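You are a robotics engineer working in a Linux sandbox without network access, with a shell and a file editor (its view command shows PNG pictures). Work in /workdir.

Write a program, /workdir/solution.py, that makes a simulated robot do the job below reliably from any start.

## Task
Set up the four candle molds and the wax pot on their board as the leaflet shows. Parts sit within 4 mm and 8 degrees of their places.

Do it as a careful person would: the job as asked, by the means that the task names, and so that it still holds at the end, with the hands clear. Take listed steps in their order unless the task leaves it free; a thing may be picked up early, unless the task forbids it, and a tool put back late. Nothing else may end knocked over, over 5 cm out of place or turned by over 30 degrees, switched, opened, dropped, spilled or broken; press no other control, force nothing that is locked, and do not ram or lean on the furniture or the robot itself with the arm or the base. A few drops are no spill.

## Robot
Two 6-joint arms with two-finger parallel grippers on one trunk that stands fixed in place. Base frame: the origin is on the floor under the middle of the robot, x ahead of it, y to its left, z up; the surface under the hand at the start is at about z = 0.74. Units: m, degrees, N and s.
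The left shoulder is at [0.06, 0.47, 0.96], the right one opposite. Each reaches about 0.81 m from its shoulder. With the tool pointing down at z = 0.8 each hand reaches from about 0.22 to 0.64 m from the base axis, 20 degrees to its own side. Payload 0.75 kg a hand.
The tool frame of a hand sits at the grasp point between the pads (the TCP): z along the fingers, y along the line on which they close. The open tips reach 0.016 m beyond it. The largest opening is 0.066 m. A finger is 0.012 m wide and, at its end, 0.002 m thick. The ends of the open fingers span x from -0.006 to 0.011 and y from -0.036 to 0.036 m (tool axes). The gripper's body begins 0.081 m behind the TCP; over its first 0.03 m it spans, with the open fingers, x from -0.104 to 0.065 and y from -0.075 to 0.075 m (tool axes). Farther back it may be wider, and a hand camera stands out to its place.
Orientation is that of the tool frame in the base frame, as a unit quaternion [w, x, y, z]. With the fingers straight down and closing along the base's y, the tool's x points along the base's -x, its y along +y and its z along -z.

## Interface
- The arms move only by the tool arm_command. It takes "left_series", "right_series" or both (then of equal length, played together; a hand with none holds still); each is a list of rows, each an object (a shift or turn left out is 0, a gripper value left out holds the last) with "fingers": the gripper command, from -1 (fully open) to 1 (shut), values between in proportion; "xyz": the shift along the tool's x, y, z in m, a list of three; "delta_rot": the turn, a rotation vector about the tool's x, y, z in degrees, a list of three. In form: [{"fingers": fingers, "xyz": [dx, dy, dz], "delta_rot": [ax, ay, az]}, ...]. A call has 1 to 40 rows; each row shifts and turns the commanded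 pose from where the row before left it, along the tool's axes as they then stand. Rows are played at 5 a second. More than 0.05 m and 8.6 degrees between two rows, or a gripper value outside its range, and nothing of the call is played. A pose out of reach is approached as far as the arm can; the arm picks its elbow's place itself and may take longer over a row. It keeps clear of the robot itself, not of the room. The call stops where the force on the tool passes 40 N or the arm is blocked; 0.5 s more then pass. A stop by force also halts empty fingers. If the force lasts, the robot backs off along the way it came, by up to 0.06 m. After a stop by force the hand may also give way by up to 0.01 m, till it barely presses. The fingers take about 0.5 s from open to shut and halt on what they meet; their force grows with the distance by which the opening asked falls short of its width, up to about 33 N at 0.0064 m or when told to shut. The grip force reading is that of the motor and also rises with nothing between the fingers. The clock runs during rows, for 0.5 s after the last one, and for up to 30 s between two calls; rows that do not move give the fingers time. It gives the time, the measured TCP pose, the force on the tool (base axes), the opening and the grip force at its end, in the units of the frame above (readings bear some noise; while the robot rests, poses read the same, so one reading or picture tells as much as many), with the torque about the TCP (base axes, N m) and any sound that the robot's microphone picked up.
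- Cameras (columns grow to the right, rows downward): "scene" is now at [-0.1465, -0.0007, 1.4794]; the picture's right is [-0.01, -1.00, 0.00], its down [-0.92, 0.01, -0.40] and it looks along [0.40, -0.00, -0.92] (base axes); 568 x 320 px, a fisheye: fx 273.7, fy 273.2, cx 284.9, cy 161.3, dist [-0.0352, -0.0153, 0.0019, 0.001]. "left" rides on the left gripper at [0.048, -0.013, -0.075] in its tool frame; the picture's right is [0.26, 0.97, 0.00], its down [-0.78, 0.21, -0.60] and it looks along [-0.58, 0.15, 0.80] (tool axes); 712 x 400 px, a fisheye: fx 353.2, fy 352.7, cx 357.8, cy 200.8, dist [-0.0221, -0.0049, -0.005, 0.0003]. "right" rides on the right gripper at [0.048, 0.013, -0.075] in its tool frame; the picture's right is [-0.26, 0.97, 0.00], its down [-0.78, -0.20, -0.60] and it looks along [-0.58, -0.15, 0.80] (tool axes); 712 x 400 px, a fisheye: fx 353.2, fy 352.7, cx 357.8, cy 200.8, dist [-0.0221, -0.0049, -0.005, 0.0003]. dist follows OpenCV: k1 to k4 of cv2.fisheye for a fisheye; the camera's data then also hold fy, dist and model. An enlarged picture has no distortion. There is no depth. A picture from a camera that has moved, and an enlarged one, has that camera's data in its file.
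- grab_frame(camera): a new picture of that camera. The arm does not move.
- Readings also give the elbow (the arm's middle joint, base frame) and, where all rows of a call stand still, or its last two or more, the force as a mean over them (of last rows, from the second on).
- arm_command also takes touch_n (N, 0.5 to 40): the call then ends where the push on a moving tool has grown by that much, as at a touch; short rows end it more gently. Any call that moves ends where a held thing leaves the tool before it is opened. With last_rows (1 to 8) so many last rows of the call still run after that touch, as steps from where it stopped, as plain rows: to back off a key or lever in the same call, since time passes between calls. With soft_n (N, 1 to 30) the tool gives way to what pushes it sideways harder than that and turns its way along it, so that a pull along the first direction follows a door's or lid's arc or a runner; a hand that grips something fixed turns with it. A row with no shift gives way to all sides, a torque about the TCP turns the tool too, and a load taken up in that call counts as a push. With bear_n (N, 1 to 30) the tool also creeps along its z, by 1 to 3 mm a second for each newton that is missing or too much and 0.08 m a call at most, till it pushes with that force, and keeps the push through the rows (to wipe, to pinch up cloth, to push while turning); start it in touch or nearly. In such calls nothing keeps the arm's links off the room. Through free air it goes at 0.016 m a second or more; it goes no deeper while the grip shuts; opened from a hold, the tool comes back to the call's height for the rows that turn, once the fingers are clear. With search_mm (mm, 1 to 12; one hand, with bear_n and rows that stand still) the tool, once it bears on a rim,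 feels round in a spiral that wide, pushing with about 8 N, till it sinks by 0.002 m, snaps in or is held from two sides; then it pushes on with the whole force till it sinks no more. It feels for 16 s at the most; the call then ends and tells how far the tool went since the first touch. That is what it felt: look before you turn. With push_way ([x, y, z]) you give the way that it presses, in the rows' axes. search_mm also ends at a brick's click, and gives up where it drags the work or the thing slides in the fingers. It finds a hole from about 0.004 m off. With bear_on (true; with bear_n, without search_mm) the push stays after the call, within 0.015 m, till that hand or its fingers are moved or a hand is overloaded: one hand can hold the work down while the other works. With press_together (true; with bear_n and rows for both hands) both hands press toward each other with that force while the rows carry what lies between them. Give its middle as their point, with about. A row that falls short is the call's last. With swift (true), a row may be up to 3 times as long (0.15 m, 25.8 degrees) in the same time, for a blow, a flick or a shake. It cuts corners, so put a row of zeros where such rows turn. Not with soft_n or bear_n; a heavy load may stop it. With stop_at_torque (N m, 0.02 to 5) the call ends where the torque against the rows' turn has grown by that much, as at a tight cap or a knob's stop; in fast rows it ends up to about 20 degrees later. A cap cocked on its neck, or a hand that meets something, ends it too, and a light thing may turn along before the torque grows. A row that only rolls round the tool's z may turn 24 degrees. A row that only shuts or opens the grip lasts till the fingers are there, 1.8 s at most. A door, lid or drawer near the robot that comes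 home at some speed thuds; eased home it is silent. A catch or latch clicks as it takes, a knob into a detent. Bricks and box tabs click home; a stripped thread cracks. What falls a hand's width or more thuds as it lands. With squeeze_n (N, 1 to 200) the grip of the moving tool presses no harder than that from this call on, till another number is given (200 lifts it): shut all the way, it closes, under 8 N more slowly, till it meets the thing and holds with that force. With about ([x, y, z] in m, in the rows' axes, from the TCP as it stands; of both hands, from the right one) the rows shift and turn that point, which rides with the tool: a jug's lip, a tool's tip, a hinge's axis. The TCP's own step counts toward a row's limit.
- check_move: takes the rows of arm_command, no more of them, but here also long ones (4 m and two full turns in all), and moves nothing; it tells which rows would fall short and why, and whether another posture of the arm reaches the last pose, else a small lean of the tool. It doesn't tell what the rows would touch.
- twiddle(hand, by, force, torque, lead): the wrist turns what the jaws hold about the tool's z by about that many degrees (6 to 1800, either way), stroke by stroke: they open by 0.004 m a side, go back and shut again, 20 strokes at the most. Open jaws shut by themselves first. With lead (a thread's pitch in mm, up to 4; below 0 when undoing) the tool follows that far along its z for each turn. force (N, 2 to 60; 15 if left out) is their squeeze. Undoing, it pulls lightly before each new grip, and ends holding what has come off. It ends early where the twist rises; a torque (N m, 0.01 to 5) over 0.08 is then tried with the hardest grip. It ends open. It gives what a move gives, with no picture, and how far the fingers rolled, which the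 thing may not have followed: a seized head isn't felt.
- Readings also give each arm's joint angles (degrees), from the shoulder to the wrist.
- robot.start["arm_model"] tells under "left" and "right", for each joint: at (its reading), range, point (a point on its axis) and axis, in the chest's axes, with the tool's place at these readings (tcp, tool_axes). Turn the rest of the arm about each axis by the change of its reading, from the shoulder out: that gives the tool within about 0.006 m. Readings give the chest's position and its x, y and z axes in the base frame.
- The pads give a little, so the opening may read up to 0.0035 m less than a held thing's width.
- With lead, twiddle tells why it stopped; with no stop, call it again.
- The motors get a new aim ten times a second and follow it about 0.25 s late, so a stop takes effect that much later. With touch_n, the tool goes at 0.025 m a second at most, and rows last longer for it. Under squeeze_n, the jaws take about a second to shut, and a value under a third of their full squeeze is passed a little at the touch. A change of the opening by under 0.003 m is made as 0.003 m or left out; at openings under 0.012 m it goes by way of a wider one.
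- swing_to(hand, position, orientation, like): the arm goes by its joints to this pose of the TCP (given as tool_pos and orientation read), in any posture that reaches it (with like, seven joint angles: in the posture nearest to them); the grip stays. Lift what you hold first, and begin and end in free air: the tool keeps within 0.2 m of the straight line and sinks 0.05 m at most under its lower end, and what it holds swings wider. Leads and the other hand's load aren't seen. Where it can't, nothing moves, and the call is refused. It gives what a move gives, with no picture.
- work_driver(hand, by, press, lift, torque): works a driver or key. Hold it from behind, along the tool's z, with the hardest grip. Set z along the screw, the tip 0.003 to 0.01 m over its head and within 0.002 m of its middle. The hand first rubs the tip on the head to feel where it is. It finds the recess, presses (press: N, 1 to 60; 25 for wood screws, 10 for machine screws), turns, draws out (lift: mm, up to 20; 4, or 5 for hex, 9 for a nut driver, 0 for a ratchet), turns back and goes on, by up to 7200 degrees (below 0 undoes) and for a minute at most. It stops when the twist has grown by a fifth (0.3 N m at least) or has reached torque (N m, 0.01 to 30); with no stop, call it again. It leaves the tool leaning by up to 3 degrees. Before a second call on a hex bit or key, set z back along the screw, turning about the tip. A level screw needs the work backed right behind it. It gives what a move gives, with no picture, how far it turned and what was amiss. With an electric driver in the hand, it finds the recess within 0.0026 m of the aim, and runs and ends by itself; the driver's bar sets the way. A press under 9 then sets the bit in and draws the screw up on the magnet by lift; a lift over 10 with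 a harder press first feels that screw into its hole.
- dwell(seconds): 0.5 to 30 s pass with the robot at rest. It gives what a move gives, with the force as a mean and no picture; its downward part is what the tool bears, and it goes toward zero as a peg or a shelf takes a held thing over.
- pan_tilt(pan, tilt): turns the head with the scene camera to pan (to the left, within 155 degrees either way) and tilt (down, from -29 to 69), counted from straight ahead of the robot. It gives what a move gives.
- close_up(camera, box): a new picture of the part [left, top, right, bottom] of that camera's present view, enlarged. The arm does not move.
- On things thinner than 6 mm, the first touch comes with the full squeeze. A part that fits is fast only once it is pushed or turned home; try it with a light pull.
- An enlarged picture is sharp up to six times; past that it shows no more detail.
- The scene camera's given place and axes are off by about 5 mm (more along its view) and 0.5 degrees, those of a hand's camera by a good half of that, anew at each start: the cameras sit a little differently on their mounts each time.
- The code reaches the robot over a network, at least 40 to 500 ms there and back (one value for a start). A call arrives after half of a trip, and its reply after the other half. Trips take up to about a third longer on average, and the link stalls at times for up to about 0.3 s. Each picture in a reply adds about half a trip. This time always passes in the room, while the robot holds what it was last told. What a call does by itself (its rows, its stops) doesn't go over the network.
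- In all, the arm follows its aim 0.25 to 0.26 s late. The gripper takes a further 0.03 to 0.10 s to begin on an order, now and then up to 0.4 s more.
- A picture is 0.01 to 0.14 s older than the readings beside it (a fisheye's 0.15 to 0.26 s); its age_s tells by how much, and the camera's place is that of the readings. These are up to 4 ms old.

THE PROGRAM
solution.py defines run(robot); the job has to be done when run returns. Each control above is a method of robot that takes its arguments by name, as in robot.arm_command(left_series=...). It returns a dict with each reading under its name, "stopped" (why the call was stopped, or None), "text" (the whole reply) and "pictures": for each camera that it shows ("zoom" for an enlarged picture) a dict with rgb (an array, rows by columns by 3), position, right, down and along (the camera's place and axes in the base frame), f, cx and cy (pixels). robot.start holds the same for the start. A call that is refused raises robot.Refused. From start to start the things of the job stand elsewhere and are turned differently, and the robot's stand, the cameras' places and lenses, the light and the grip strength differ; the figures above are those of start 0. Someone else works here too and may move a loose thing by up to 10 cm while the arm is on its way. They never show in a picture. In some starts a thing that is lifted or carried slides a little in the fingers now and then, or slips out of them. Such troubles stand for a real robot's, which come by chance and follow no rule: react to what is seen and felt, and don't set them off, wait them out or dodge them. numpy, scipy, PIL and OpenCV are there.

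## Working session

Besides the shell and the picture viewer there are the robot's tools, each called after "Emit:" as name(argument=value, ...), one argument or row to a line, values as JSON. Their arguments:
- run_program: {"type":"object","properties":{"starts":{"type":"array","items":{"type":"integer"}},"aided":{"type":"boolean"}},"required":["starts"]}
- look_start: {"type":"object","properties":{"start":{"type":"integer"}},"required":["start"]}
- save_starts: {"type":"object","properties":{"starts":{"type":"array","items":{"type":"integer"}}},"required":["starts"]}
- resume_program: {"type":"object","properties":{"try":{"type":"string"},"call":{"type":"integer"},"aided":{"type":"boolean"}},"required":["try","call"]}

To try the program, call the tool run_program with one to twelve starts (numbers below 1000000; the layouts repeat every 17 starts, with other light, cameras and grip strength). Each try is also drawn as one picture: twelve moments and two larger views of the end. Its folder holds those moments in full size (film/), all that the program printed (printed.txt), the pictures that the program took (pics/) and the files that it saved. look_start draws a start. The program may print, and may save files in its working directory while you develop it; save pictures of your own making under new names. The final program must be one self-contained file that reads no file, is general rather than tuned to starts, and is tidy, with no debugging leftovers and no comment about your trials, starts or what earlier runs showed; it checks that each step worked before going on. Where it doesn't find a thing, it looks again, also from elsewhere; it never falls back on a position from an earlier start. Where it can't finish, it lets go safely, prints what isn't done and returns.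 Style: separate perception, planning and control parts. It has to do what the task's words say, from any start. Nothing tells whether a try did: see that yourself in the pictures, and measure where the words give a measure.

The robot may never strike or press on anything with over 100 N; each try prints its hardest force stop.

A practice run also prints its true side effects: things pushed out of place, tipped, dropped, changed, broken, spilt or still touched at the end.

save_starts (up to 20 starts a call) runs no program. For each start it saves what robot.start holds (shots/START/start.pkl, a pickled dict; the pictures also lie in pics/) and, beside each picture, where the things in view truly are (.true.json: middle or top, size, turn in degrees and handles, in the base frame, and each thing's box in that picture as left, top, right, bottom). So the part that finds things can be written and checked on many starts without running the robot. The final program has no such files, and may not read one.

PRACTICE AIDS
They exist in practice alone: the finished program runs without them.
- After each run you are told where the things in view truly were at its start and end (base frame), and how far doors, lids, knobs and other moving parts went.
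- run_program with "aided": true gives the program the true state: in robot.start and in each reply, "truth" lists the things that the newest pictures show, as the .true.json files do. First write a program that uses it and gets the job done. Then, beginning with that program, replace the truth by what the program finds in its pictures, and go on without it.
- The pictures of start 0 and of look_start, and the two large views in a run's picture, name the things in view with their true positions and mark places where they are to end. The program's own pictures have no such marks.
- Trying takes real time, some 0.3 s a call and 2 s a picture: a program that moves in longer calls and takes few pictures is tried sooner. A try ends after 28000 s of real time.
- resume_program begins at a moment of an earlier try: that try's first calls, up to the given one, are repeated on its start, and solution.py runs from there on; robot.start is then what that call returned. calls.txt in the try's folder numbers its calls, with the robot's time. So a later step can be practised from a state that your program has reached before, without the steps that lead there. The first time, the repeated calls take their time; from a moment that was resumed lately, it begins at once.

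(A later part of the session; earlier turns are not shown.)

```bash
cd /workdir; cat src/70_job.py
```

```text
# ======================================================================================================================
# The job
# ======================================================================================================================

PARKED = np.array([-21, -18.5, 115.5, 0, 83, -21]) * DEG
# Outward from the shoulder and sideways. An arm that presses down slides outward, so most of them are short.
TRIED_OFFSETS = np.array([(-0.4, 0), (-0.9, 0), (-0.4, 0.9), (-0.4, -0.9), (0.6, 0),
                          (-1.4, 0.8), (-1.4, -0.8), (0, 0)]) * MM
SCAN_SPOTS = np.array(list(itertools.product((0.34, 0.55), (-0.42, -0.14, 0.14, 0.42), (TABLE_Z,))))
CLEAR_HEIGHT = 0.98
INSPECTION_HEIGHT = 0.17
MOST_ATTEMPTS = 12


class Job:
    def __init__(self, robot):
        self.link, self.scene, self.places = Link(robot), Scene(), leaflet_steps()
        self.arms = [Arm(self.link, side) for side in ("left", "right")]
        self.eyes, self.planner = Eyes(self.link, self.scene), Planner(self.scene, self.arms)

    def run(self):
        for task in (self.work, self.withdraw):
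            try:
                task()
            except FAILURES as trouble:
                print(f"Giving up: {trouble}.")
        undone = Counter(place.kind.name for place in self.places if place not in self.scene.placed)
        print("Not in place: " + ", ".join(f"{count} x {name}" for name, count in undone.items()) if undone
              else "All parts are in place.")

    def work(self):
        while len(self.scene.placed) < len(self.places):
            self.next_step()

    def next_step(self):
        """Fills the next place. After a setback it takes stock and tries again, in other postures where it can."""
        setbacks, upset = 0, False
        for arm in self.arms:
            arm.mishaps.clear()
        for _ in range(MOST_ATTEMPTS):
            try:
                if upset:
                    self.recover()
                self.get_bearings(setbacks)
                upset = False
                if self.fill(self.planner.next_place(self.places), setbacks):
                    return
            except FAILURES as trouble:
                print(f"Setback: {trouble}.")
                setbacks, upset = setbacks + 1, True
                for arm in self.arms:
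                    arm.mishaps.append(arm.angles())
        raise Trouble("too many setbacks")

    def withdraw(self):
        """Puts down what is still held and takes the hands away."""
        self.free_hands()
        for arm in self.arms:
            if arm.load:
                self.put_down(arm)
            self.park(arm)

    def free_hands(self):
        """Notes what has slipped from the fingers, and takes the empty hands away."""
        self.link.call("dwell", seconds=1)
        for arm in self.arms:
            if arm.load and arm.width() < 1.5 * MM:
                arm.load.fall()
                arm.load = None
            if not arm.load and not is_parked(arm):
                arm.set_fingers(max(arm.opening, arm.width()))
                with suppress(Trouble):
                    arm.move(backed(arm.pose, 30 * MM))
                self.park(arm)

    def recover(self):
        """Frees the hands after a setback. One that holds a part goes on with the grip as it is, if that shows."""
        self.free_hands()
        for arm in self.arms:
            if arm.load:
                self.travel(arm, climb(arm, arm.angles(), CLEAR_HEIGHT)[-1])
                seen = self.eyes.find_load(arm)
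                arm.grip = Grip(inverse(arm.load.local), arm.grip.width, arm.grip.opening, 0)
                if not seen:
                    self.put_down(arm)

    def get_bearings(self, setbacks):
        """Finds out what isn't known: where the cameras sit, where the things are, how far the readings are off."""
        for arm in self.arms:
            if not arm.mount_measured:
                self.travel(arm, PARKED + np.array([0, 0, 0, 0, 0, 20 * DEG]) * setbacks)
                self.eyes.find_mount(arm)
        for part in self.scene.lost():
            if part.fell_from is not None:
                self.look_round(part)
        if self.scene.board.lost or (self.scene.lost() and setbacks % 3 < 2):
            for arm in self.arms:
                self.park(arm)
            self.eyes.survey()
        for arm in self.arms[::-1]:
            self.calibrate(arm)
        if self.scene.lost():
            self.comb_table(self.scene.lost()[0].pose[:3, 3])

    def calibrate(self, arm):
        tried = []
        while len(arm.calibration.samples) < 5:
            if len(tried) == 10:
                self.scene.board.lost = True
                raise Trouble(f"the {arm.side} camera doesn't find the board")
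            tried.append(self.planner.calibration_posture(arm, tried))
            self.go(arm, arm.calibration.forward(tried[-1]))
            self.eyes.calibrate(arm)

    def look_round(self, part):
        """Looks for a fallen part from several sides."""
        spot, looks = part.fell_from[:3, 3] - (0, 0, 0.02), []
        arm = self.planner.nearest_arm(spot)
        arm.set_fingers(WIDEST)
        for angles in self.planner.postures_round(arm, spot):
            self.go(arm, arm.calibration.forward(angles))
            looks.append(self.eyes.hand_view(arm, square_round(spot, 0.1), 0))
        if looks:
            self.eyes.find_fallen(part, looks)

    def comb_table(self, last_seen):
        """Looks for lost things from the hands, outward from where one was last seen."""
        for spot in sorted(SCAN_SPOTS, key=lambda spot: np.linalg.norm(spot - last_seen)):
            arm = self.planner.nearest_arm(spot)
            if self.scene.lost() and not arm.load and self.look_at(arm, spot, 0.26):
                self.eyes.scan(arm, spot)

    def look_at(self, arm, spot, height):
        """Brings a hand's camera to a height above a spot; tells whether it could."""
        postures = self.planner.viewing_postures(arm, [spot], [height])
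        if postures:
            self.go(arm, arm.calibration.forward(postures[0]))
        return bool(postures)

    def travel(self, arm, angles):
        arm.follow(self.planner.route(arm, angles), 0.6 if arm.load else 1.0)

    def park(self, arm):
        if not is_parked(arm):
            self.travel(arm, PARKED)

    def go(self, arm, tool, alone=True):
        """Brings a hand to a pose over the top of everything; if alone, with the other hand out of the way."""
        for other in self.arms:
            if other is not arm and alone:
                self.park(other)
        angles = arm.calibration.solve(tool)
        if not np.isfinite(angles).all():
            raise Trouble(f"the {arm.side} arm doesn't reach there")
        self.travel(arm, angles)

    def fill(self, place, setbacks):
        """Brings a part to a place, or as far as a spot on the table on the way there; tells whether it has arrived."""
        for part in self.planner.parts_for(place, self.places):
            if self.has_fallen_into(part, place):
                arm = self.planner.nearest_arm(part.middle())
                part.put_on(self.scene.board)
                self.look_at(arm, part.middle(), INSPECTION_HEIGHT)
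                return self.confirm(arm, part, place, setbacks)
            if plan := self.planner.plan(part, place, setbacks):
                return self.carry_out(plan, part, place) and self.confirm(plan.put.arm, part, place, setbacks)
            if part.base in self.arms:
                return self.put_down(part.base)
        raise Trouble(f"no {place.kind.name} is to be seen that a hand can bring to its place")

    def has_fallen_into(self, part, place):
        return (part.fell_from is not None and self.scene.board in part.berths
                and part.kind.is_near(part.pose, self.scene.seat(place)))

    def carry_out(self, plan, part, place):
        """Follows a plan as long as the part is held as planned; tells whether it has been let go in its place."""
        arm, seat = plan.put.arm, inverse(self.scene.board.pose) @ plan.put.where
        if not plan.take.arm.load:
            self.take(plan.take, part)
        if plan.take.arm.grip is not plan.take.grip:
            return False
        for giving, taking in plan.meetings:
            self.hand_over(giving, taking)
        if plan.arrives:
            self.insert(arm, seat, place)
        else:
            self.go(arm, arm.pose_for(raised(plan.put.where, HOVER)))
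            self.eyes.check_load(arm)
            self.set_down(arm, plan.put.where)
        return plan.arrives

    def confirm(self, arm, part, place, setbacks):
        """Checks that a part is all the way down in its place, in doubt with a second look from higher up."""
        seat, slack = part.berths[self.scene.board], (2.5 + 0.6 * setbacks) * MM
        support = self.eyes.find_seated(arm, part)
        if (support < 0.65 or not sits(part, seat, slack)) and self.look_at(arm, part.middle(), INSPECTION_HEIGHT):
            support = self.eyes.find_seated(arm, part)
        if support > 0.4 and sits(part, seat, slack):
            self.scene.placed[place] = part
            print(f"Placed a {part.kind.name}.")
            return True
        part.fall()
        if support > 0.75:
            part.lost, part.berths = False, {}
        raise Trouble(f"the {part.kind.name} doesn't sit in its place")

    def close_on(self, arm, grip, part):
        """Goes in from the stand-off and shuts the fingers on the part, which they centre and square up."""
        tool = part.pose @ grip.tool
        arm.settle(backed(tool, STAND_OFF / 2), FINGER_TIP, 1.2 * MM)
        arm.move(tool, 0.3)
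        arm.settle(tool, FINGER_TIP, 0.8 * MM)
        if arm.miss(tool, FINGER_TIP) > 5 * MM:
            raise Trouble(f"the fingers don't get round the {part.kind.name}")
        arm.set_fingers(0.0)
        if not max(1.5 * MM, grip.width - 4.5 * MM) < arm.width() < grip.width + 2.5 * MM:
            arm.set_fingers(grip.opening)
            raise Trouble(f"the fingers missed the {part.kind.name}")
        off = step_between(TIPS, inverse(arm.pose) @ tool @ TIPS) * (1, 0, 1, 0, 1, 0)
        if grip.squared and arm.width() < grip.squared.width + 0.3 * MM:
            grip = grip.squared
        arm.load, arm.grip, arm.first_hold = part, grip, nudged(TIPS, off) @ inverse(grip.tool @ TIPS)
        part.base, part.local, part.fell_from = arm, arm.first_hold, None

    def take(self, stance, part):
        arm, part.pose, part.handled = stance.arm, stance.where, True
        arm.set_fingers(stance.grip.opening)
        self.go(arm, backed(stance.tool(), STAND_OFF))
        self.eyes.find_part(arm, part)
        self.close_on(arm, stance.grip, part)
        arm.move(raised(arm.pose, LIFT), 0.25, free=False)
        self.eyes.check_load(arm)

    def let_go(self, arm):
        arm.load = None
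        arm.set_fingers(arm.grip.opening)
        arm.move(backed(arm.pose, STAND_OFF), 0.4)

    def hand_over(self, giving, taking):
        giver, taker, part = giving.arm, taking.arm, giving.arm.load
        self.go(giver, giver.pose_for(giving.where))
        self.eyes.check_load(giver)
        giver.first_hold = part.local = part.local @ inverse(giving.where) @ taking.where
        taker.set_fingers(taking.grip.opening)
        self.go(taker, backed(part.pose @ taking.grip.tool, STAND_OFF), alone=False)
        self.eyes.find_part(taker, part)
        self.close_on(taker, taking.grip, part)
        self.let_go(giver)
        giver.move(backed(giver.pose, STAND_OFF))
        self.park(giver)
        self.eyes.check_load(taker)

    def set_down(self, arm, where):
        self.lower(arm, where, 0)
        arm.load.base, arm.load.local = None, shifted(where, (arm.load.pose - where)[:3, 3] * (1, 1, 0))
        self.let_go(arm)

    def put_down(self, arm):
        """Gets rid of a load that can't be taken any farther as it is held. It may topple once it is let go."""
        part, where = arm.load, self.planner.resting_place(arm)
        self.go(arm, arm.pose_for(raised(where, HOVER)))
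        self.set_down(arm, where)
        part.fall()

    def lower(self, arm, seat, end):
        """Lowers the load in growing strides to a height above a seat, or till something bears it; gives its height."""
        height = aimed = arm.load.pose[2, 3] - seat[2, 3]
        stride, unloaded = 8 * MM, arm.upward_force()
        while height > end + 1.5 * MM:
            goal = (end or -2.5 * MM) if aimed > end else aimed - 3 * MM
            aimed, stride = aimed - stride if aimed - stride > goal + 2 * MM else goal, min(stride + 2 * MM, 16 * MM)
            arm.move(arm.pose_for(raised(seat, aimed)), 0.2, free=False)
            height = arm.load.pose[2, 3] - seat[2, 3]
            if height - aimed > (2.5 if arm.upward_force() > unloaded + 4.5 else 9) * MM:
                break
        return height

    def line_up(self, arm, seat, gates, gate, height, attempt):
        """Brings the load's foot to a height just above a gate, and gives the seat as it has to be aimed for there."""
        board, free = self.scene.board, gate == max(gates)
        for _ in range(3):
            self.eyes.watch(arm, raised(board.pose @ seat, gate)[:3, 3], gates[gate], free, attempt > 0)
            goal = board.pose @ shifted(seat, self.planner.guides_offset(gates[gate]))
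            goal = shifted(goal, TRIED_OFFSETS[attempt] @ arm.outward_and_sideways())
            tool, foot = arm.pose_for(raised(goal, height)), arm.load.local[:3, 3]
            near = arm.miss(tool, foot) < 2.5 * MM or not free
            arm.settle(tool, foot, (0.6 if near else 1.5) * MM, free)
            if near:
                break
        return goal

    def pass_gate(self, arm, seat, gates, gate):
        """Lowers the load through a gate to the next one or to its seat, trying to each side where it is held up."""
        end, rim = max((other + 3 * MM for other in gates if other < gate), default=0), gate
        for attempt in range(len(TRIED_OFFSETS)):
            goal = self.line_up(arm, seat, gates, gate, rim + 3 * MM, attempt)
            height = self.lower(arm, goal, end)
            if height < end + np.clip(0.4 * (gate - end), (1.9 + 0.3 * attempt) * MM, 8 * MM):
                return
            rim = max(gate, height)
            arm.move(arm.pose_for(raised(goal, rim + 4 * MM)), free=False)
        raise Trouble(f"the {arm.load.kind.name} doesn't go in")

    def insert(self, arm, seat, place):
        """Puts the load into a place; the seat is that of the place, turned or canted as the load is to go in."""
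        board, part = self.scene.board, arm.load
        self.go(arm, arm.pose_for(raised(board.pose @ seat, max(place.gates) + HOVER)))
        part.berths[board] = part.kind.nearest_alike(place.seat, seat)
        for gate in sorted(place.gates, reverse=True):
            self.pass_gate(arm, seat, place.gates, gate)
        part.put_on(board)
        self.let_go(arm)


def sits(part, seat, slack):
    """Whether a part is near a seat on its base, with no corner higher than it belongs by more than the slack."""
    rise = carry(part.local, part.shape.corners)[:, 2] - carry(seat, part.shape.corners)[:, 2]
    return part.kind.is_near(part.local, seat) and rise.max() < slack


def is_parked(arm):
    return np.abs(arm.angles() - PARKED).max() < 5 * DEG


def run(robot):
    Job(robot).run()
```

```bash
cd /workdir; cat src/31_search.py src/32_eyes.py
```

```text
# ======================================================================================================================
# Perception: searching the table
# ======================================================================================================================

WHOLE_TABLE = np.array([(0.2, -0.7), (0.85, 0.7)])


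class Thing(Body):
    """A thing of some kind. While it is lost, its pose is the last one known.

    Its berths are the poses on other things in which it has sat, or was about to. If it has fallen, it may lie anyhow.
    """

    def __init__(self, kind, local, base=None, lost=False):
        super().__init__(local, kind.shape, base)
        self.kind, self.lost, self.handled, self.fell_from = kind, lost, False, None
        self.berths = {base: local} if base else {}

    def fall(self):
        self.put_on(None)
        self.lost, self.fell_from = True, self.pose

    def middle(self):
        return carry(self.pose, self.shape.middle)

    def corners(self):
        return carry(self.pose, self.shape.corners)

    def skin(self):
        return carry(self.pose, self.shape.skin)

    def distance(self, points):
        return self.shape.distance(carry(inverse(self.pose), points))

    def overlaps(self, other):
        return np.linalg.norm(self.middle() - other.middle()) < 24 * MM or other.distance(self.skin()).min() < -1.5 * MM


def likely_spots(view, shape, area, stride, known):
    """Points in an area that are free of known things and where the picture has the shape's colour nearby."""
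    spots = np.stack(np.meshgrid(*map(np.arange, *area, (stride, stride))), axis=-1).reshape(-1, 2)
    spots = np.c_[spots, np.full(len(spots), TABLE_Z + min(shape.size[2] / 2, 12 * MM))]
    seen = carry(inverse(view.camera.pose), spots)
    keep, radius = view.contains(seen), shape.size[:2].min() / 2
    if shape.colour:
        to_colour = cv2.distanceTransform(1 - cv2.medianBlur(view.mask(shape.colour), 3), cv2.DIST_L2, 3)
        x, y = np.clip(view.project(seen), 0, view.size - 1).astype(int).T
        keep &= to_colour[y, x] * seen[:, 2] / view.focal < 0.7 * radius + stride
    spots = spots[keep]
    for other in known:
        spots = spots[other.distance(spots) > min(0.7 * radius, 12 * MM)]
    return spots[:, :2]


def rough_poses(view, kind, rest, area, stride, known):
    """Poses of a thing, resting as given, on a grid over an area, and their agreement with the picture."""
    camera, shape, poses, scores = view.camera, kind.shape, [np.zeros((0, 4, 4))], [np.zeros(0)]
    spots = likely_spots(view, shape, area, stride, known)
    cells, cell_of = np.unique((spots / (50 * stride)).round(), axis=0, return_inverse=True)
    folds = kind.folds if lean_of(rest) < 0.1 else 1
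    turns = int(4 * shape.size.max() / 2 / stride / folds) if folds else 1
    for cell in range(len(cells)):
        here = spots[cell_of.ravel() == cell]
        blur = 0.7 * stride * view.focal / np.linalg.norm(np.r_[here.mean(axis=0), TABLE_Z] - camera.pose[:3, 3])
        for yaw in np.arange(turns) * 2 * np.pi / turns / max(folds, 1):
            typical = upright(*here.mean(axis=0), TABLE_Z, yaw) @ rest
            tried = np.tile(typical, (len(here), 1, 1))
            tried[:, :2, 3] += here - here.mean(axis=0)
            edges = shape.edges(carry(inverse(typical), camera.pose[:3, 3]), 150)
            agreement = view.agreement(*edges, tried, shape.colour, blur)
            best = np.argsort(-agreement)[:30]
            poses.append(tried[best])
            scores.append(agreement[best])
    return np.vstack(poses), np.concatenate(scores)


def turn_handle(looks, pot, margin=0):
    """Turns a pot about its axis to where its handle is seen better by a margin, in edge points; gives the angle."""
    def seen(turn):
        turned, score = nudged(pot.pose, (0, 0, 0, 0, 0, turn)), margin * (turn == 0)
        for view, blockers in looks:
            others = [other for other in blockers if other is not pot]
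            handle = Sighting(view, Body(turned, HANDLE), [Body(turned, POT_BODY), *others])
            score += (handle.support() - 0.3) * len(handle.points)
        return score

    turn = max(np.arange(-180, 180) * DEG, key=seen)
    pot.pose = nudged(pot.pose, (0, 0, 0, 0, 0, turn))
    return turn


def search(views, kind, count, known, area=WHOLE_TABLE, tips=(0,)):
    """Up to count things of a kind that rest on the table apart from the known ones, each with its merit."""
    stride, guesses, found = np.clip(kind.shape.size.max() / 22, 3 * MM, 12 * MM), [], []
    for view, tip in itertools.product(views, tips):
        poses, scores = rough_poses(view, kind, kind.resting(pose(turn=(tip * DEG, 0, 0))), area, stride, known)
        for _ in range(2 * count + 3 if len(scores) else 0):
            best = poses[scores.argmax()]
            guesses.append((scores.max(), view, Thing(kind, best)))
            turned = np.abs(poses[:, :3, :3] - best[:3, :3]).max(axis=(1, 2)) > 0.5
            scores[(np.linalg.norm(poses[:, :3, 3] - best[:3, 3], axis=1) < 4 * stride) & ~turned] = 0
    for _, view, thing in sorted(guesses, key=lambda guess: -guess[0])[:3 * count + 4]:
        sighting = Sighting(view, thing, known)
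        fit([sighting], {thing: sliding(thing, 2 * stride / MM, 10)}, (stride, 0.6 * stride, 0.4 * stride))
        found.append((sighting.merit(), sighting))
    chosen = {}
    for merit, sighting in sorted(found, key=lambda pair: -pair[0]):
        thing = sighting.thing
        if len(chosen) < count and not any(thing.overlaps(other) for other in [*known, *chosen]):
            if kind is POT:
                turn_handle([(sighting.view, ())], thing)
                fit([sighting], {thing: sliding(thing, 1, 5)})
            chosen[thing] = merit
    return chosen


def tumbles(kind, stride):
    """Rotations of a thing in all the ways that it can lie, so fine that its ends move by about a stride."""
    length, breadth = kind.shape.size.max() / 2, kind.shape.size[:2].max() / 2
    period = 2 * np.pi / kind.folds if kind.folds else 0
    spins = np.linspace(0, period, int(period * breadth / stride) + 1, False)
    for tip in np.arange(0, (max(kind.tips) or 30) * DEG + 2 * stride / length, stride / length).clip(0, np.pi):
        for way in np.linspace(0, 2 * np.pi, int(2 * np.pi * np.sin(tip) * length / stride) + 1, False):
            yield from (rotation((tip * np.cos(way), tip * np.sin(way), 0)) @ rotation((0, 0, spin)) for spin in spins)


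def landings(thing, known, stride):
    """For each way that a fallen thing may be turned, its poses on what lies round about, also between thin walls."""
    centre, cell, cells = thing.fell_from[:3, 3], 3 * MM, 70
    cloud = np.vstack([other.skin() for other in known])
    cloud = cloud[(np.abs(cloud - centre)[:, :2] < cells * cell).all(axis=1)]
    tops = np.full((2 * cells + 1,) * 2, TABLE_Z, np.float32)
    np.maximum.at(tops, tuple(((cloud - centre)[:, :2] / cell + cells).round().astype(int).T), cloud[:, 2])
    tops = cv2.morphologyEx(tops, cv2.MORPH_CLOSE, np.ones((5, 5), np.uint8))
    heights = np.dstack([tops, cv2.morphologyEx(tops, cv2.MORPH_OPEN, np.ones((5, 5), np.uint8))])
    shifts = grid(np.full(2, 0.07), np.full(2, stride))
    shifts, skin = shifts[np.linalg.norm(shifts, axis=1) < 0.07], thing.shape.skin[::len(thing.shape.skin) // 150 + 1]
    for turn in tumbles(thing.kind, stride):
        points = skin @ turn.T
        under = sample(heights, (shifts[:, None] + points[:, :2])[..., ::-1] / cell + cells)
        on_top, between = (np.c_[centre[:2] + shifts, z] for z in (under - points[:, 2:]).max(axis=1).T)
        spots = np.vstack([on_top, between[between[:, 2] < on_top[:, 2] - 2 * stride]])
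        poses = np.tile(pose(turn=turn), (len(spots), 1, 1))
        poses[:, :3, 3] = spots
        yield poses


def search_fallen(looks, thing, known):
    """The merit and pose of a fallen thing, from pictures taken from several sides with what hides things in each."""
    shape, centre, stride = thing.shape, thing.fell_from[:3, 3], np.clip(thing.shape.size.max() / 12, 5 * MM, 8 * MM)

    def agreement(view, poses):
        eye = view.camera.pose[:3, 3]
        edges = shape.edges(carry(inverse(poses[len(poses) // 2]), eye), 150)
        return view.agreement(*edges, poses, shape.colour, 0.7 * stride * view.focal / np.linalg.norm(eye - centre))

    def best_of(poses):
        """The best score and pose going by all views, and going by the worst one."""
        distances = np.linalg.norm(poses[:, :2, 3] - centre[:2], axis=1)
        each = np.array([agreement(view, poses) for view, _ in looks]) - 0.4 * distances
        return [(scores.max(), poses[scores.argmax()]) for scores in (each.mean(axis=0), each.min(axis=0))]

    def refined(guess, play, expected=False):
        trial = Thing(thing.kind, guess)
        sightings, pivot = [Sighting(view, trial, blockers) for view, blockers in looks], pose(trial.middle())
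        trial.pose = sweep(sightings, pivot, play, 1.5 * MM, 2000) @ guess
        fit(sightings, {trial: Doubt(trial, pivot, play)}, (2 * MM, 1.2 * MM, 0.8 * MM))
        found, merits = trial.pose, []
        for sighting in sightings:
            fit([sighting], {trial: Doubt(trial, pose(trial.middle()), spread(1, 0.5))}, (1.5 * MM, 0.7 * MM))
            merits.append(sighting.merit(expected))
            trial.pose = found
        taken = any(np.linalg.norm(trial.middle() - other.middle()) < 10 * MM
                    for other in known if other.kind is thing.kind)
        return 0.0 if taken else np.mean(sorted(merits)[-2:]), found

    guesses = []
    for ranking, count in zip(zip(*map(best_of, landings(thing, known, stride))), (11, 5)):
        scores, poses = map(np.array, zip(*ranking))
        outlines = (poses[:, :3, :3] * shape.size / 2).reshape(-1, 9), (poses @ np.r_[shape.middle, 1])[:, :3]
        guesses += list(poses[peaks(np.hstack(outlines), scores, 2 * stride, count)])
    berths = [base.pose @ local for base, local in thing.berths.items()]
    for berth in berths:
        (_, above), _ = best_of(np.array([raised(berth, height) for height in np.arange(0, 0.1, 0.004)]))
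        guesses.append(above)
    finds = [refined(guess, spread(8, 12)) for guess in guesses]
    finds += [refined(berth, spread(2, 2), expected=True) for berth in berths]
    return max(finds, key=lambda find: find[0])
# ======================================================================================================================
# Perception: keeping track of the scene
# ======================================================================================================================

INVENTORY = [RACK, BLOCK, POT, SEAL, COLLAR, BRIDGE] + [SHORT_PIN] * 3 + [BAR] * 3 + [MOLD] * 3
PANEL_FACE = np.array(list(itertools.product((-15, 0, 15), (0,), (80, 90)))) * MM
STRIPS = ((0.16, 0.66), (-0.28, 0.32), (-0.64, -0.14))
HEAD_TURNS = ((0, 50), (8, 60), (-8, 42))
LEAST_MERIT = 0.44
HANDLE_MARGIN = 8
PLAY_IN = {RACK: spread((7, 1.5, 0.4), (3, 0.5, 1)), BLOCK: spread((1.5, 1.5, 0.4), (3, 3, 1))}
PLAYS_IN_HAND = (spread((2, 0.7, 1.5), (2, 6, 2.5)), spread((8, 0.7, 14), (2, 25, 2.5)),
                 spread((20, 0.7, 25), (2, 60, 2.5)), spread((3, 4, 4), (40, 6, 2.5)))
PLAYS_IN_SEAT = spread((2, 2, 1), (3, 3, 5)), spread((3, 3, 4), (4, 6, 5)), spread((6, 6, 10), (10, 10, 20))


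class Trouble(Exception):
    """A step didn't work."""


# A picture or a pose that the arithmetic can't cope with fails a step, too.
FAILURES = (Trouble, ValueError, cv2.error)


class Scene:
    """What is known of the things on the table."""

    def __init__(self):
        self.board, self.leaflet = Thing(BOARD, np.eye(4), lost=True), Thing(LEAFLET, upright(0.76, 0, TABLE_Z))
        self.all = [self.board, self.leaflet] + [Thing(kind, np.eye(4), lost=True) for kind in INVENTORY]
        self.placed, self.footprints = {}, []

    def things(self):
        return [thing for thing in self.all
                if not thing.lost and not (isinstance(thing.base, Thing) and thing.base.lost)]

    def lost(self):
        return [thing for thing in self.all if thing.lost]

    def loose(self, kind):
        return [thing for thing in self.things() if thing.kind is kind and thing not in self.placed.values()]

    def seat(self, place):
        return self.board.pose @ place.seat

    def cloud(self, without=None):
        return np.vstack([thing.skin() for thing in self.things() if thing is not without])


class Eyes:
    """Takes pictures and brings the scene and the arms' calibrations up to date with them.

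    Once a hand's camera is calibrated, its pose is taken as it is reckoned, and what it sees is moved to match.
    """

    def __init__(self, link, scene):
        self.link, self.scene, self.head = link, scene, None
        self.lenses = {name: Lens(picture) for name, picture in link.readings["pictures"].items()}

    def view(self, name, camera, points, margin):
        lens = self.lenses[name]
        box = lens.box_round(carry(inverse(camera.pose), points), margin)
        return View(self.link.call("close_up", camera=name, box=box)["pictures"]["zoom"], camera, lens.gains)

    def hand_view(self, arm, points, margin):
        """A picture of the points from a hand's camera, and all that may hide something in it."""
        camera = Body(arm.pose @ arm.mount)
        fingers = Body(inverse(arm.mount), fingers_shape(round(arm.width(), 3)), camera)
        return self.view(arm.side, camera, points, margin), [*self.scene.things(), fingers]

    def survey(self):
        """Looks for all lost things from the head, which turns another way if it doesn't find the board."""
        for pan, tilt in HEAD_TURNS:
            turned = self.head is None
            if turned:
                self.link.call("pan_tilt", pan=pan, tilt=tilt)
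                self.head = Body(camera_pose(self.link.call("grab_frame", camera="scene")["pictures"]["scene"]))
            views = [self.view("scene", self.head, np.array(list(itertools.product((0.24, 0.78), ys, (0.74, 0.8)))), 0)
                     for ys in STRIPS]
            if self.scene.board.lost:
                self.find_board(views, turned)
            if not self.scene.board.lost:
                if turned:
                    self.find_leaflet(views[1])
                return self.find_lost(views)
            self.head = None
        raise Trouble("the board isn't to be seen")

    def scan(self, arm, spot):
        """Looks for all lost things round a spot from a hand."""
        self.find_lost([self.hand_view(arm, square_round(spot, 0.15), 0)[0]])

    def find_board(self, views, with_head):
        board = self.scene.board
        for found in search(views[1:2], BOARD, 1, []):
            board.pose = found.pose
        doubts = {board: sliding(board, 20, 5)}
        if with_head:
            doubts[self.head] = Doubt(self.head, self.head.pose, spread((4, 4, 7), 0.5))
        sightings = [Sighting(view, board, self.scene.placed.values()) for view in views]
        fit(sightings, doubts, (4 * MM, 2 * MM, 1 * MM))
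        board.lost = sightings[1].merit() < LEAST_MERIT

    def find_leaflet(self, view):
        leaflet = self.scene.leaflet
        sighting = Sighting(view, leaflet)
        leaflet.pose = sweep([sighting], leaflet.pose, spread((160, 250, 0), (0, 0, 30)), 8 * MM, 30000) @ leaflet.pose
        fit([sighting], {leaflet: sliding(leaflet, 20, 5)}, (10 * MM, 5 * MM, 3 * MM))

    def find_lost(self, views):
        """Looks for lost things on the table: for one that was handled, near where it was and also lying over."""
        scene = self.scene
        for kind in dict.fromkeys(thing.kind for thing in scene.lost()):
            lost = [thing for thing in scene.lost() if thing.kind is kind]
            where = (lost[0].pose[:2, 3] + [[-0.2], [0.2]], kind.tips) if lost[0].handled else ()
            for thing, (found, merit) in zip(lost, search(views, kind, len(lost), scene.things(), *where).items()):
                if merit > LEAST_MERIT:
                    thing.base, thing.local, thing.lost = None, found.pose, False
                    thing.fell_from = found.pose if lean_of(found.pose) > 0.1 else None
                    scene.footprints.append(thing.pose[:2, 3])
                    self.fill_holder(views, thing)

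    def find_fallen(self, part, looks):
        """Looks for a fallen part in pictures from several sides, each with what may hide something in it."""
        merit, found = search_fallen(looks, part, self.scene.things())
        if merit > LEAST_MERIT:
            part.pose, part.lost = found, False
            if part.kind is POT:
                turn_handle(looks, part)

    def fill_holder(self, views, holder):
        """Adds the long pin to its block and the panels to their rack; the narrow panels are the dark ones."""
        known = {thing.kind for thing in self.scene.all}
        if holder.kind is BLOCK and LONG_PIN not in known:
            self.scene.all.append(Thing(LONG_PIN, pose((0, 0, 4 * MM)), holder))
        if holder.kind is RACK and WIDE_PANEL not in known:
            slots = sorted((pose((0, y * MM, 4 * MM)) for y in RACK_SLOTS),
                           key=lambda slot: brightness(views, carry(holder.pose @ slot, PANEL_FACE)))
            kinds = NARROW_PANEL, NARROW_PANEL, WIDE_PANEL, WIDE_PANEL
            self.scene.all += [Thing(kind, slot, holder) for kind, slot in zip(kinds, slots)]

    def find_mount(self, arm):
        """Measures where the hand's camera sits, from how it sees the open fingers."""
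        camera, fingers = Body(arm.mount), Body(np.eye(4), finger_edges(WIDEST))
        sighting = Sighting(self.view(arm.side, camera, fingers.shape.points[::8] * (1, 0.5, 1), 200), fingers)
        doubts = {camera: Doubt(camera, camera.pose, spread(3, 0.3))}
        camera.pose = inverse(sweep([sighting], np.eye(4), spread(9, 0))) @ camera.pose
        fit([sighting], doubts, (1 * MM, 0.5 * MM, 0.3 * MM))
        if sighting.support() < 0.8:
            raise Trouble(f"the {arm.side} camera doesn't see its fingers")
        arm.mount, arm.mount_measured = camera.pose, True

    def calibrate(self, arm):
        """Learns from a look at the board, if that shows it well, how far the arm's readings are off."""
        board = self.scene.board
        view, blockers = self.hand_view(arm, carry(board.pose, board.shape.points[::20]), 200)
        camera, sighting = view.camera, Sighting(view, board, blockers)
        turn = np.clip(3 * np.linalg.norm(arm.calibration.deviations(arm.angles())[3:]) / DEG, 2.5, 9)
        camera.pose = inverse(sweep([sighting], camera.pose, spread(0, turn), 3 * MM, 30000)) @ camera.pose
        sighting.pick_edges()
        if len(sighting.points) > 100:
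            pivot = pose(carry(board.pose, sighting.points.mean(axis=0)))
            camera.pose = inverse(sweep([sighting], pivot, spread((9, 9, 12), (2, 2, 1)), 1 * MM, 30000)) @ camera.pose
            covariance = fit([sighting], {camera: Doubt(camera, camera.pose, spread(15, 4))},
                             (3 * MM, 2 * MM, 1.2 * MM, 0.7 * MM, 0.4 * MM))[camera]
            if sighting.support() > 0.7:
                to_tool = step_transfer(inverse(arm.mount))
                arm.calibration.learn(arm.angles(), camera.pose @ inverse(arm.mount), to_tool @ covariance @ to_tool.T)

    def find_base(self, view, blockers, base, spot):
        """Finds the board or a holder near its known pose, if enough of it is in the picture."""
        known, base.pose = base.pose, upright(*base.pose[:2, 3], TABLE_Z, yaw_of(base.pose))
        sighting, (shift, turn) = Sighting(view, base, blockers), (4, 0.8) if base.kind is BOARD else (10, 6)
        if len(sighting.points) < 60:
            base.pose = known
        elif sighting.find(pose(spot), *plays_on_table(shift, turn)) < 0.35:
            base.lost = True
            raise Trouble(f"the {base.kind.name} isn't where it was")

    def find_part(self, arm, part):
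        """Finds a part near its known pose, from the hand that is to take it."""
        holder = part.base if isinstance(part.base, Thing) else None
        shown = [part, holder] if holder else [part]
        view, blockers = self.hand_view(arm, np.vstack([thing.corners() for thing in shown]), 60 / len(shown) ** 2)
        if holder:
            self.find_base(view, blockers, holder, part.pose[:3, 3])
            pivot, plays = part.pose, (PLAY_IN[holder.kind], spread((9, 4, 8), 7))
        elif part.base or part.fell_from is not None:
            pivot, plays = pose(part.middle()), (spread(5, 3), spread(10, 6))
        else:
            pivot, plays = pose(part.pose[:3, 3]), plays_on_table(14, 10 if part.kind.folds else 0)
        if Sighting(view, part, blockers).find(pivot, *plays) < 0.4:
            if holder:
                part.fall()
            part.lost = not part.base
            raise Trouble(f"the {part.kind.name} isn't where it was")
        if part.kind is POT and abs(turn_handle([(view, blockers)], part, HANDLE_MARGIN)) > 10 * DEG:
            raise Trouble("the pot's handle isn't where it was")

    def find_load(self, arm, look=None):
        """Finds how the load is held, much as it was taken unless it has plainly slid; tells whether it could."""
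        view, blockers = look or self.hand_view(arm, arm.load.corners(), 50)
        load, before = arm.load, arm.load.local
        load.local = arm.first_hold
        if Sighting(view, load, blockers).find(arm.pose @ TIPS, *PLAYS_IN_HAND) < 0.35:
            load.local = before
            return False
        if has_slid(load, inverse(arm.first_hold), 3 * MM, 7 * DEG):
            arm.first_hold = load.local
        return True

    def check_load(self, arm, look=None):
        if not self.find_load(arm, look):
            raise Trouble(f"the {arm.load.kind.name} isn't in the hand as it should be")
        if has_slid(arm.load, arm.grip.tool, 12 * MM, 12 * DEG):
            raise Trouble(f"the {arm.load.kind.name} has slid far in the fingers")

    def watch(self, arm, spot, guides, free, pressed):
        """Finds the board round a spot and the parts that are in the given places on it.

        It also finds how the load is held: always if that is free, and as far as it shows if it has been pressed.
        """
        parts = [self.scene.placed[guide] for guide in guides]
        points = np.vstack([square_round(spot, 0.06), *(part.corners() for part in (*parts, arm.load))])
        view, blockers = self.hand_view(arm, points, 25)
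        if free:
            self.check_load(arm, (view, blockers))
        elif pressed:
            Sighting(view, arm.load, blockers).follow(arm.pose @ TIPS, PLAYS_IN_HAND[0])
        self.find_base(view, blockers, self.scene.board, spot)
        for part in parts:
            Sighting(view, part, blockers).follow(part.pose, spread((1.5, 1.5, 0.5), (2, 2, 3)))

    def find_seated(self, arm, part):
        """Finds a part that has been let go at its berth on the board; gives the support."""
        part.local = part.berths[self.scene.board]
        spot = part.pose[:3, 3]
        view, blockers = self.hand_view(arm, np.vstack([part.corners(), square_round(spot, 0.05)]), 25)
        self.find_base(view, blockers, self.scene.board, spot)
        support = Sighting(view, part, blockers).find(part.pose, *PLAYS_IN_SEAT)
        if part.kind is POT:
            turn_handle([(view, blockers)], part, HANDLE_MARGIN)
        return support


def has_slid(load, tool, shift, turn):
    """Whether the fingertips are more than a shift or a turn from where a pose of the tool has them on the load."""
    return np.greater(apart(tool @ TIPS, inverse(load.local) @ TIPS), (shift, turn)).any()


def square_round(spot, half):
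    return spot + half * np.c_[QUADRANTS, np.zeros(4)]


def plays_on_table(shift, turn):
    """How far a thing on the table may seem to be off: first with the camera's height taken as known, then not."""
    return spread((shift, shift, 1.2), (0.3, 0.3, turn)), spread((shift + 3, shift + 3, 8), (1, 1, turn))


def brightness(views, points):
    view = max(views, key=lambda view: view.contains(carry(inverse(view.camera.pose), points)).sum())
    return np.median(sample(view.rgb, view.project(carry(inverse(view.camera.pose), points))[None]).mean(axis=2))
```

```bash
cd /workdir; cat src/50_plan.py
```

```text
# ======================================================================================================================
# Planning
# ======================================================================================================================

STAND_OFF = 40 * MM
HOVER = 14 * MM
LIFT = 35 * MM
MEETING_COST = 10
LEDGE = np.array([0.18, 0.82])      # x and z of the front edge of the robot's own deck
MEETING_POSES = np.array([pose((x, y, 0.94), turn) for x, y in ((0.33, 0), (0.42, 0), (0.37, -0.1), (0.37, 0.1))
                          for turn in Rotation.random(1000, 0).as_matrix()])


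def backed(tool, distance):
    return tool @ pose((0, 0, -distance))


def canted(seat, angle):
    """The pose, a little above its seat, in which a part is let go that is canted by so many degrees."""
    return seat @ pose((0, 0, (6 + 0.4 * abs(angle)) * MM), (angle * DEG, 0, 0)) @ pose((0, 0, -6 * MM))


def ledge_gap(tools):
    """How far a hand stays from where the robot's guard would stop it for the sake of its deck."""
    corners = hand_shape(WIDEST).corners
    beyond = tools[..., ::2, :3] @ corners.T + (tools[..., ::2, 3] - LEDGE)[..., None]
    return np.linalg.norm(np.maximum(beyond, 0), axis=-2).min(axis=-1)


def daring(arm):
    """How much of the usual margins is given up, from 0 to 1. It grows with repeated setbacks."""
    return np.clip(len(arm.mishaps) - 1, 0, 2) / 2


def posture_cost(arm, tools):
    """How awkward poses are for an arm; infinite where they are out of reach or too near a limit or the deck."""
    angles = arm.calibration.solve(tools)
    _, lift, elbow, roll, bend, spin = np.moveaxis(angles / DEG, -1, 0)
    allowed = np.array((np.abs(lift) < 69 + 0.7 * daring(arm)) & (elbow > 21 - 5 * daring(arm)) & (elbow < 148)
                       & (np.abs(roll) < 130) & (bend > 25 - 10 * daring(arm)) & (bend < 120) & (np.abs(spin) < 165))
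    near_deck = allowed & (tools[..., 0, 3] < 0.45)
    allowed[near_deck] = ledge_gap(tools[near_deck]) > 22 * MM
    strains = ((45 - elbow) / 12, (elbow - 130) / 15, (bend - 100) / 10, (50 - bend) / 12, np.abs(roll) / 60,
               (np.abs(spin) - 110) / 35, (np.abs(lift) - 64) / 3)
    tried_before = sum(np.abs(angles - mishap).max(axis=-1) < 15 * DEG for mishap in arm.mishaps)
    return np.where(allowed, sum(np.maximum(strain, 0) ** 2 for strain in strains) + 3 * tried_before, np.inf)


def clearance(tool, width, cloud):
    """How far a hand stays from the points of a cloud, or from more than a light touch of the table."""
    hand, points = hand_shape(round(width, 3)), carry(inverse(tool), cloud)
    points = points[(np.abs(points - (-0.02, 0, -0.11)) < (0.13, 0.12, 0.17)).all(axis=1)]
    return min(hand.distance(points).min(initial=0.04), carry(tool, hand.corners)[:, 2].min() - TABLE_Z + 5.5 * MM)


def blind_cost(kind, grip):
    """How badly the hand's camera sees the foot of a part that is held so."""
    x, _, z = inverse(grip.tool)[:3, 3] - (0.048, 0, -0.075)
    angle = np.arctan2(-x, z) / DEG
    return (max(0, 10 - angle) / 4) ** 2 + (max(0, angle - 24) / 6) ** 2 * (kind.shape.size[2] > 0.06)


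@dataclass(eq=False)
class Stance:
    """An arm that holds a part at a pose with a grip."""
    arm: "Arm"
    grip: Grip
    where: np.ndarray
    cost: float

    def tool(self):
        return self.where @ self.grip.tool


@dataclass(eq=False)
class Plan:
    """How a part is taken and put down, and the pairs of stances that pass it from hand to hand in between."""
    take: Stance
    put: Stance
    meetings: tuple = ()
    arrives: bool = True


class Stances:
    """The ways in which an arm can hold a part at a pose, or one that looks alike, and lift it by some height."""

    def __init__(self, arm, kind, grips, where, lift, cloud, extras=0.0, cants=(0,)):
        self.arm, self.grips, self.cloud, self.best = arm, grips, cloud, {}
        self.poses = np.array([canted(alike, cant) for alike in kind.alike(where) for cant in cants])
        tools = self.poses[None] @ np.array([grip.tool for grip in grips])[:, None]
        costs = [posture_cost(arm, at) for at in (tools, raised(tools, lift), backed(tools, STAND_OFF))]
        leans = np.arccos(np.clip(-tools[..., 2, 2], -1, 1))
        self.costs = np.mean(costs, axis=0) + (leans / (25 * DEG)) ** 2 + np.reshape(extras, (-1, 1))
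        self.costs += np.resize(np.divide(cants, 3) ** 2, len(self.poses))
        self.bounds = self.costs.min(axis=1)

    def with_grip(self, index):
        """The best stance with one of the grips that keeps the hand clear of other things."""
        if index not in self.best:
            grip = self.grips[index]
            best = Stance(self.arm, grip, None, np.inf)
            for i in np.argsort(self.costs[index]):
                if self.costs[index, i] >= best.cost:
                    break
                tool = self.poses[i] @ grip.tool
                gap = min(clearance(tool, grip.opening, self.cloud), clearance(tool, grip.width, self.cloud),
                          clearance(backed(tool, STAND_OFF), grip.opening, self.cloud) - 6 * MM)
                cost = self.costs[index, i] + (max(0, 12 * MM - gap) / (4 * MM)) ** 2
                if gap > (1.5 - 2.5 * daring(self.arm)) * MM and cost < best.cost:
                    best = Stance(self.arm, grip, self.poses[i], cost)
            self.best[index] = best
        return self.best[index]

    def all(self):
        return sorted((stance for stance in map(self.with_grip, range(len(self.grips))) if stance.cost < np.inf),
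                      key=lambda stance: stance.cost + stance.grip.cost)


class Holding(Stances):
    """The one way in which an arm holds a part already."""

    def __init__(self, arm, grips):
        self.arm, self.grips = arm, grips
        self.bounds = np.array([0 if grip is arm.grip else np.inf for grip in grips])
        self.best = {index: Stance(arm, grip, None, self.bounds[index]) for index, grip in enumerate(grips)}


def same_grip(all_takes, all_puts):
    """The cheapest cost and pair of stances that share an arm and a grip."""
    best = np.inf, None, None
    for takes, puts in itertools.product(all_takes, all_puts):
        bounds = takes.bounds + puts.bounds + [grip.cost for grip in takes.grips]
        for index in np.argsort(bounds):
            if takes.arm is not puts.arm or bounds[index] >= best[0]:
                break
            take, put = takes.with_grip(index), puts.with_grip(index)
            best = min(best, (take.cost + put.cost + take.grip.cost, take, put), key=lambda option: option[0])
    return best


class Planner:
    def __init__(self, scene, arms):
        self.scene, self.arms = scene, arms

    def nearest_arm(self, point):
        return min(self.arms, key=lambda arm: arm.stretch_to(point))

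    def next_place(self, places):
        """The open place of the leaflet's earliest unfinished step that is the hardest to reach."""
        def stretch(place):
            point = self.scene.seat(place)[:3, 3]
            return self.nearest_arm(point).stretch_to(point)

        still_open = [place for place in places if place not in self.scene.placed]
        return max((place for place in still_open if place.kind is still_open[0].kind), key=stretch)

    def parts_for(self, place, places):
        """The loose parts that fit a place, best first.

        That is one in a hand, else one handled before, else the one as far left among them as the place among its like.
        """
        parts = sorted(self.scene.loose(place.kind), key=lambda part: part.pose[1, 3])
        others = [other for other in places if other.kind is place.kind and other not in self.scene.placed]
        rank = sum(self.scene.seat(other)[1, 3] < self.scene.seat(place)[1, 3] - 0.01 for other in others)
        return ([part for part in parts if part.base in self.arms]
                or sorted(parts, key=lambda part: (not part.handled, abs(parts.index(part) - rank))))

    def guides_offset(self, guides):
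        """How far the tops of the parts in the given places stand aside from where they belong, on the board."""
        offsets = [np.zeros(3)] * (not guides)
        for guide in guides:
            top = (0, 0, guide.kind.shape.size[2])
            offsets.append(carry(self.scene.placed[guide].local, top) - carry(guide.seat, top))
        return np.mean(offsets, axis=0) * (1, 1, 0)

    def plan(self, part, place, setbacks):
        """The easiest way to bring a part to a place, or None. The more setbacks, the sooner it is gripped anew."""
        kind, cloud, holder = part.kind, self.scene.cloud(without=part), part.base if part.base in self.arms else None
        grips = kind.grips + ([holder.grip] if holder else [] if part.fell_from is None else kind.spare_grips)
        takes = ([Holding(holder, grips)] if holder
                 else [Stances(arm, kind, grips, part.pose, LIFT, cloud) for arm in self.arms])
        blind = [blind_cost(kind, grip) for grip in grips]
        puts = [Stances(arm, kind, grips, self.scene.seat(place), max(place.gates) + HOVER, cloud, blind, kind.cants)
                for arm in self.arms]
        cost, take, put = same_grip(takes, puts)
        options = [(cost + (4 * setbacks ** 2 if holder else 0), Plan(take, put))]
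        if options[0][0] > 14 and 0 in kind.tips:
            options.append(self.by_table(kind, takes, puts, cloud))
        if min(cost for cost, _ in options) > (60 if 0 in kind.tips else 14):
            options.append(self.by_air(kind, takes, puts))
        cost, plan = min(options, key=lambda option: option[0])
        return plan if cost < np.inf else None

    def free_poses(self, kind, cloud):
        """Upright poses for a thing at a few free spots amid the others on the table, which both arms reach well.

        One that can't stand gets room to topple, as far as there is any.
        """
        table = ConvexHull([self.scene.leaflet.pose[:2, 3], *self.scene.footprints]).equations
        spots = np.array(list(itertools.product(np.arange(0.26, 0.7, 0.015), np.arange(-0.2, 0.21, 0.015))))
        spots = spots[(spots @ table[:, :2].T + table[:, 2] < 0).all(axis=1)]
        room = KDTree(cloud[:, :2]).query(spots)[0] - np.linalg.norm(kind.shape.corners[:, :2], axis=1).max()
        wanted = 0.03 if 0 in kind.tips else kind.shape.size.max()
        awkward = sum(arm.stretch_to(spots) ** 2 for arm in self.arms) + 3 * np.maximum(0, wanted - room)
        roomy, yaws = room > 8 * MM, np.arange(0, 360 / kind.folds, 30) * DEG if kind.folds else (0,)
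        return [upright(*spots[roomy][index], TABLE_Z, yaw)
                for index in peaks(spots[roomy], -awkward[roomy], 0.05, 6) for yaw in yaws]

    def by_table(self, kind, takes, puts, cloud):
        """The cost of moving a part by way of a free spot on the table, and the plan for getting it there."""
        best = np.inf, None
        for where in self.free_poses(kind, cloud):
            there = [Stances(arm, kind, puts[0].grips, where, LIFT, cloud) for arm in self.arms]
            cost, take, put = same_grip(takes, there)
            cost += 6 + same_grip(there, puts)[0] if cost < best[0] else np.inf
            if cost < best[0]:
                best = cost, Plan(take, put, arrives=False)
        return best

    def by_air(self, kind, takes, puts):
        """The cost and plan of passing a part from hand to hand, by way of its side grips where once won't do."""
        best, ends = (np.inf, None), {stances.arm: stances.all()[:16] for stances in puts}
        holds = [(take.cost + take.grip.cost, take, take, ()) for stances in takes for take in stances.all()]
        for _ in range(3):
            holds.sort(key=lambda hold: hold[0])
            for arm in self.arms:
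                for put in ends[arm]:
                    cost, _, take, meetings = pass_on(kind, holds, put, best[0])
                    if cost < best[0]:
                        best = cost, Plan(take, put, meetings)
            holds = [pass_on(kind, holds, Stance(arm, grip, None, 0), best[0] - MEETING_COST)
                     for arm in self.arms for grip in kind.side_grips]
        return best

    def resting_place(self, arm):
        """A pose on the table in which the arm can put its load down: nearly upright if it can, else as it hangs."""
        load, cloud, closing = arm.load, self.scene.cloud(without=arm.load), arm.load.local[1, :3]
        turns = [pose(turn=closing * angle * DEG) for angle in (0, -8, 8, -16, 16)] + [DOWN @ load.local]
        for turn, where in itertools.product(turns, self.free_poses(load.kind, cloud)):
            for stance in Stances(arm, load.kind, [arm.grip], where @ load.kind.resting(turn), LIFT, cloud).all():
                return stance.where
        raise Trouble(f"there is no room to put the {load.kind.name} down")

    def route(self, arm, goal):
        """The sections of a path in joint angles to the goal's, as low as it can be while it clears all things."""
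        start, other_hands = arm.angles(), [other.skin() for other in self.arms if other is not arm]
        cloud = np.vstack([self.scene.cloud(without=arm.load), *other_hands])
        lowest = min(arm.calibration.forward(angles)[2, 3] for angles in (start, goal))
        best = -np.inf, None
        for level in lowest + np.arange(0, 0.3, 0.03):
            up, down = climb(arm, start, level), climb(arm, goal, level)
            across = np.linspace(up[-1], down[-1], int(np.abs(down[-1] - up[-1]).max() / (2 * DEG)) + 2)
            gap = np.inf
            for angles in across:
                gap = min(gap, loaded_clearance(arm, angles, cloud))
                if gap <= best[0]:
                    break
            if gap > best[0]:
                best = gap, (up[1:], across[1:], down[-2::-1])
            if gap > 22 * MM:
                break
        return best[1]

    def viewing_postures(self, arm, spots, heights, sight=(-0.42, 0, 0.91)):
        """Easy postures, the plainest first, in which a line of sight of the hand's camera meets one of the spots."""
        cloud, options = self.scene.cloud(), []
        yaws, tilts, rolls = range(-135, 136, 45), (-25, 0, 25), (-20, 0, 20)
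        for spot, height, yaw, tilt, roll in itertools.product(spots, heights, yaws, tilts, rolls):
            tool = pose(turn=(0, 0, yaw * DEG)) @ DOWN @ pose(turn=(roll * DEG, tilt * DEG, 0))
            line = tool[:3, :3] @ sight
            tool[:3, 3] = spot + line * height / line[2] - tool[:3, :3] @ arm.mount[:3, 3]
            angles = arm.calibration.solve(tool)
            if (posture_cost(arm, tool) < 3 and angles[2] > 38 * DEG and line[2] < -0.7
                    and clearance(raised(tool, -20 * MM), WIDEST, cloud) > 30 * MM):
                options.append((abs(tilt) + abs(roll) + abs(yaw) / 3 - 1000 * height, angles))
        return [angles for _, angles in sorted(options, key=lambda option: option[0])]

    def postures_round(self, arm, spot):
        """Postures for seeing a spot from three sides that are far apart."""
        postures = self.viewing_postures(arm, [spot], (0.19, 0.23))
        eyes = [carry(arm.calibration.forward(angles), arm.mount[:3, 3]) for angles in postures]
        chosen = [0] if postures else []
        while 0 < len(chosen) < 3:
            chosen.append(KDTree([eyes[index] for index in chosen]).query(eyes)[0].argmax())
        return [postures[index] for index in chosen]

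    def calibration_posture(self, arm, tried):
        """A posture for seeing the board: first a plain one, then the one about which the calibration knows least."""
        spots = carry(self.scene.board.pose, [(along, 0, BOARD_TOP * MM) for along in (-0.14, 0, 0.12)])
        postures = [angles for angles in self.viewing_postures(arm, spots, (0.17, 0.22), (-0.3, 0, 0.95))
                    if all(np.abs(angles - other).max() > 10 * DEG for other in tried)]
        if not postures:
            raise Trouble(f"the {arm.side} hand can't get a view of the board")
        return max(postures if tried else postures[:1],
                   key=lambda angles: np.linalg.norm(arm.calibration.deviations(angles) / spread(1, 0.3)))


def pass_on(kind, holds, wanted, limit):
    """The cheapest way, under a limit, from one of the other arm's holds to a wanted stance.

    A hold is its cost, its stance, the stance that took the part, and the meetings since; the cheap ones come first.
    """
    best = np.inf, wanted, None, ()
    for cost, stance, take, meetings in holds:
        cost += MEETING_COST + wanted.cost + wanted.grip.cost
        if cost >= min(best[0], limit):
            break
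        if stance.arm is not wanted.arm:
            extra, pair = meeting(kind, stance.arm, stance.grip, wanted.arm, wanted.grip)
            if cost + extra < min(best[0], limit):
                best = cost + extra, wanted, take, (*meetings, pair)
    return best


@lru_cache(maxsize=None)
def meeting(kind, giver, giving, taker, taking):
    """The cost and stances of the easiest hand-over from one grip to another, each hand coming from its own side."""
    best = np.inf, None
    for turn in kind.alike(np.eye(4))[::1 if kind.folds else 6]:
        gap = gap_between_hands(giving, taking, turn)
        if gap > 12 * MM:
            wheres = MEETING_POSES @ pose(-carry(giving.tool, FINGER_TIP))
            costs, sides = (max(0, 30 * MM - gap) / (8 * MM)) ** 2, 0
            for arm, grip in ((giver, giving.tool), (taker, turn @ taking.tool)):
                tools = wheres @ grip
                costs = costs + sum(posture_cost(arm, at) for at in (tools, backed(tools, 2 * STAND_OFF)))
                costs = costs + (np.arccos(np.clip(-tools[:, 2, 2], -1, 1)) / (60 * DEG)) ** 2
                sides = sides + backed(tools, arm.chain.hand)[:, 1, 3] * np.sign(arm.chain.shoulder[1])
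            costs = np.where(sides > 0.2, costs / 2, np.inf)
            if costs.min() < best[0]:
                where = wheres[costs.argmin()]
                best = costs.min(), (Stance(giver, giving, where, 0), Stance(taker, taking, where @ turn, 0))
    return best


def gap_between_hands(giving, taking, turn):
    """How far two hands stay apart on a part, the taker's grip being turned about the part's axis."""
    relative = inverse(giving.tool) @ turn @ taking.tool
    if relative[2, 2] > np.cos(55 * DEG):
        return 0.0
    giver, taker = hand_shape(round(giving.opening, 3)), hand_shape(round(taking.opening, 3))
    return min(giver.distance(carry(relative, taker.skin)).min(),
               taker.distance(carry(inverse(relative), giver.skin)).min())


def climb(arm, angles, level):
    """Joint angles on the way up to a height of the tool: straight up while the arm reaches, then by its shoulder."""
    tool, path = arm.calibration.forward(angles), [angles]
    rise = max(0.0, level - tool[2, 3])
    for height in np.linspace(0, rise, int(np.ceil(rise / 0.02 - 1e-6)) + 1)[1:]:
        if posture_cost(arm, raised(tool, height)) == np.inf:
            swing = (level - arm.calibration.forward(path[-1])[2, 3]) / arm.stretch_to(tool[:3, 3])
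            return np.array(path + [path[-1] - (0, swing, 0, 0, 0, 0)])
        path.append(arm.calibration.solve(raised(tool, height)))


def loaded_clearance(arm, angles, cloud):
    """How far the hand and its load stay from the points of a cloud and from the table."""
    tool = arm.calibration.forward(angles)
    gap = min(clearance(tool, max(arm.width(), arm.opening), cloud), tool[2, 3] - TABLE_Z - 0.02, ledge_gap(tool))
    if arm.load:
        load = Thing(arm.load.kind, tool @ arm.load.local)
        near = cloud[(np.abs(cloud - load.middle()) < 0.1).all(axis=1)]
        gap = min(gap, load.distance(near).min(initial=1), load.corners()[:, 2].min() - TABLE_Z)
    return gap
```

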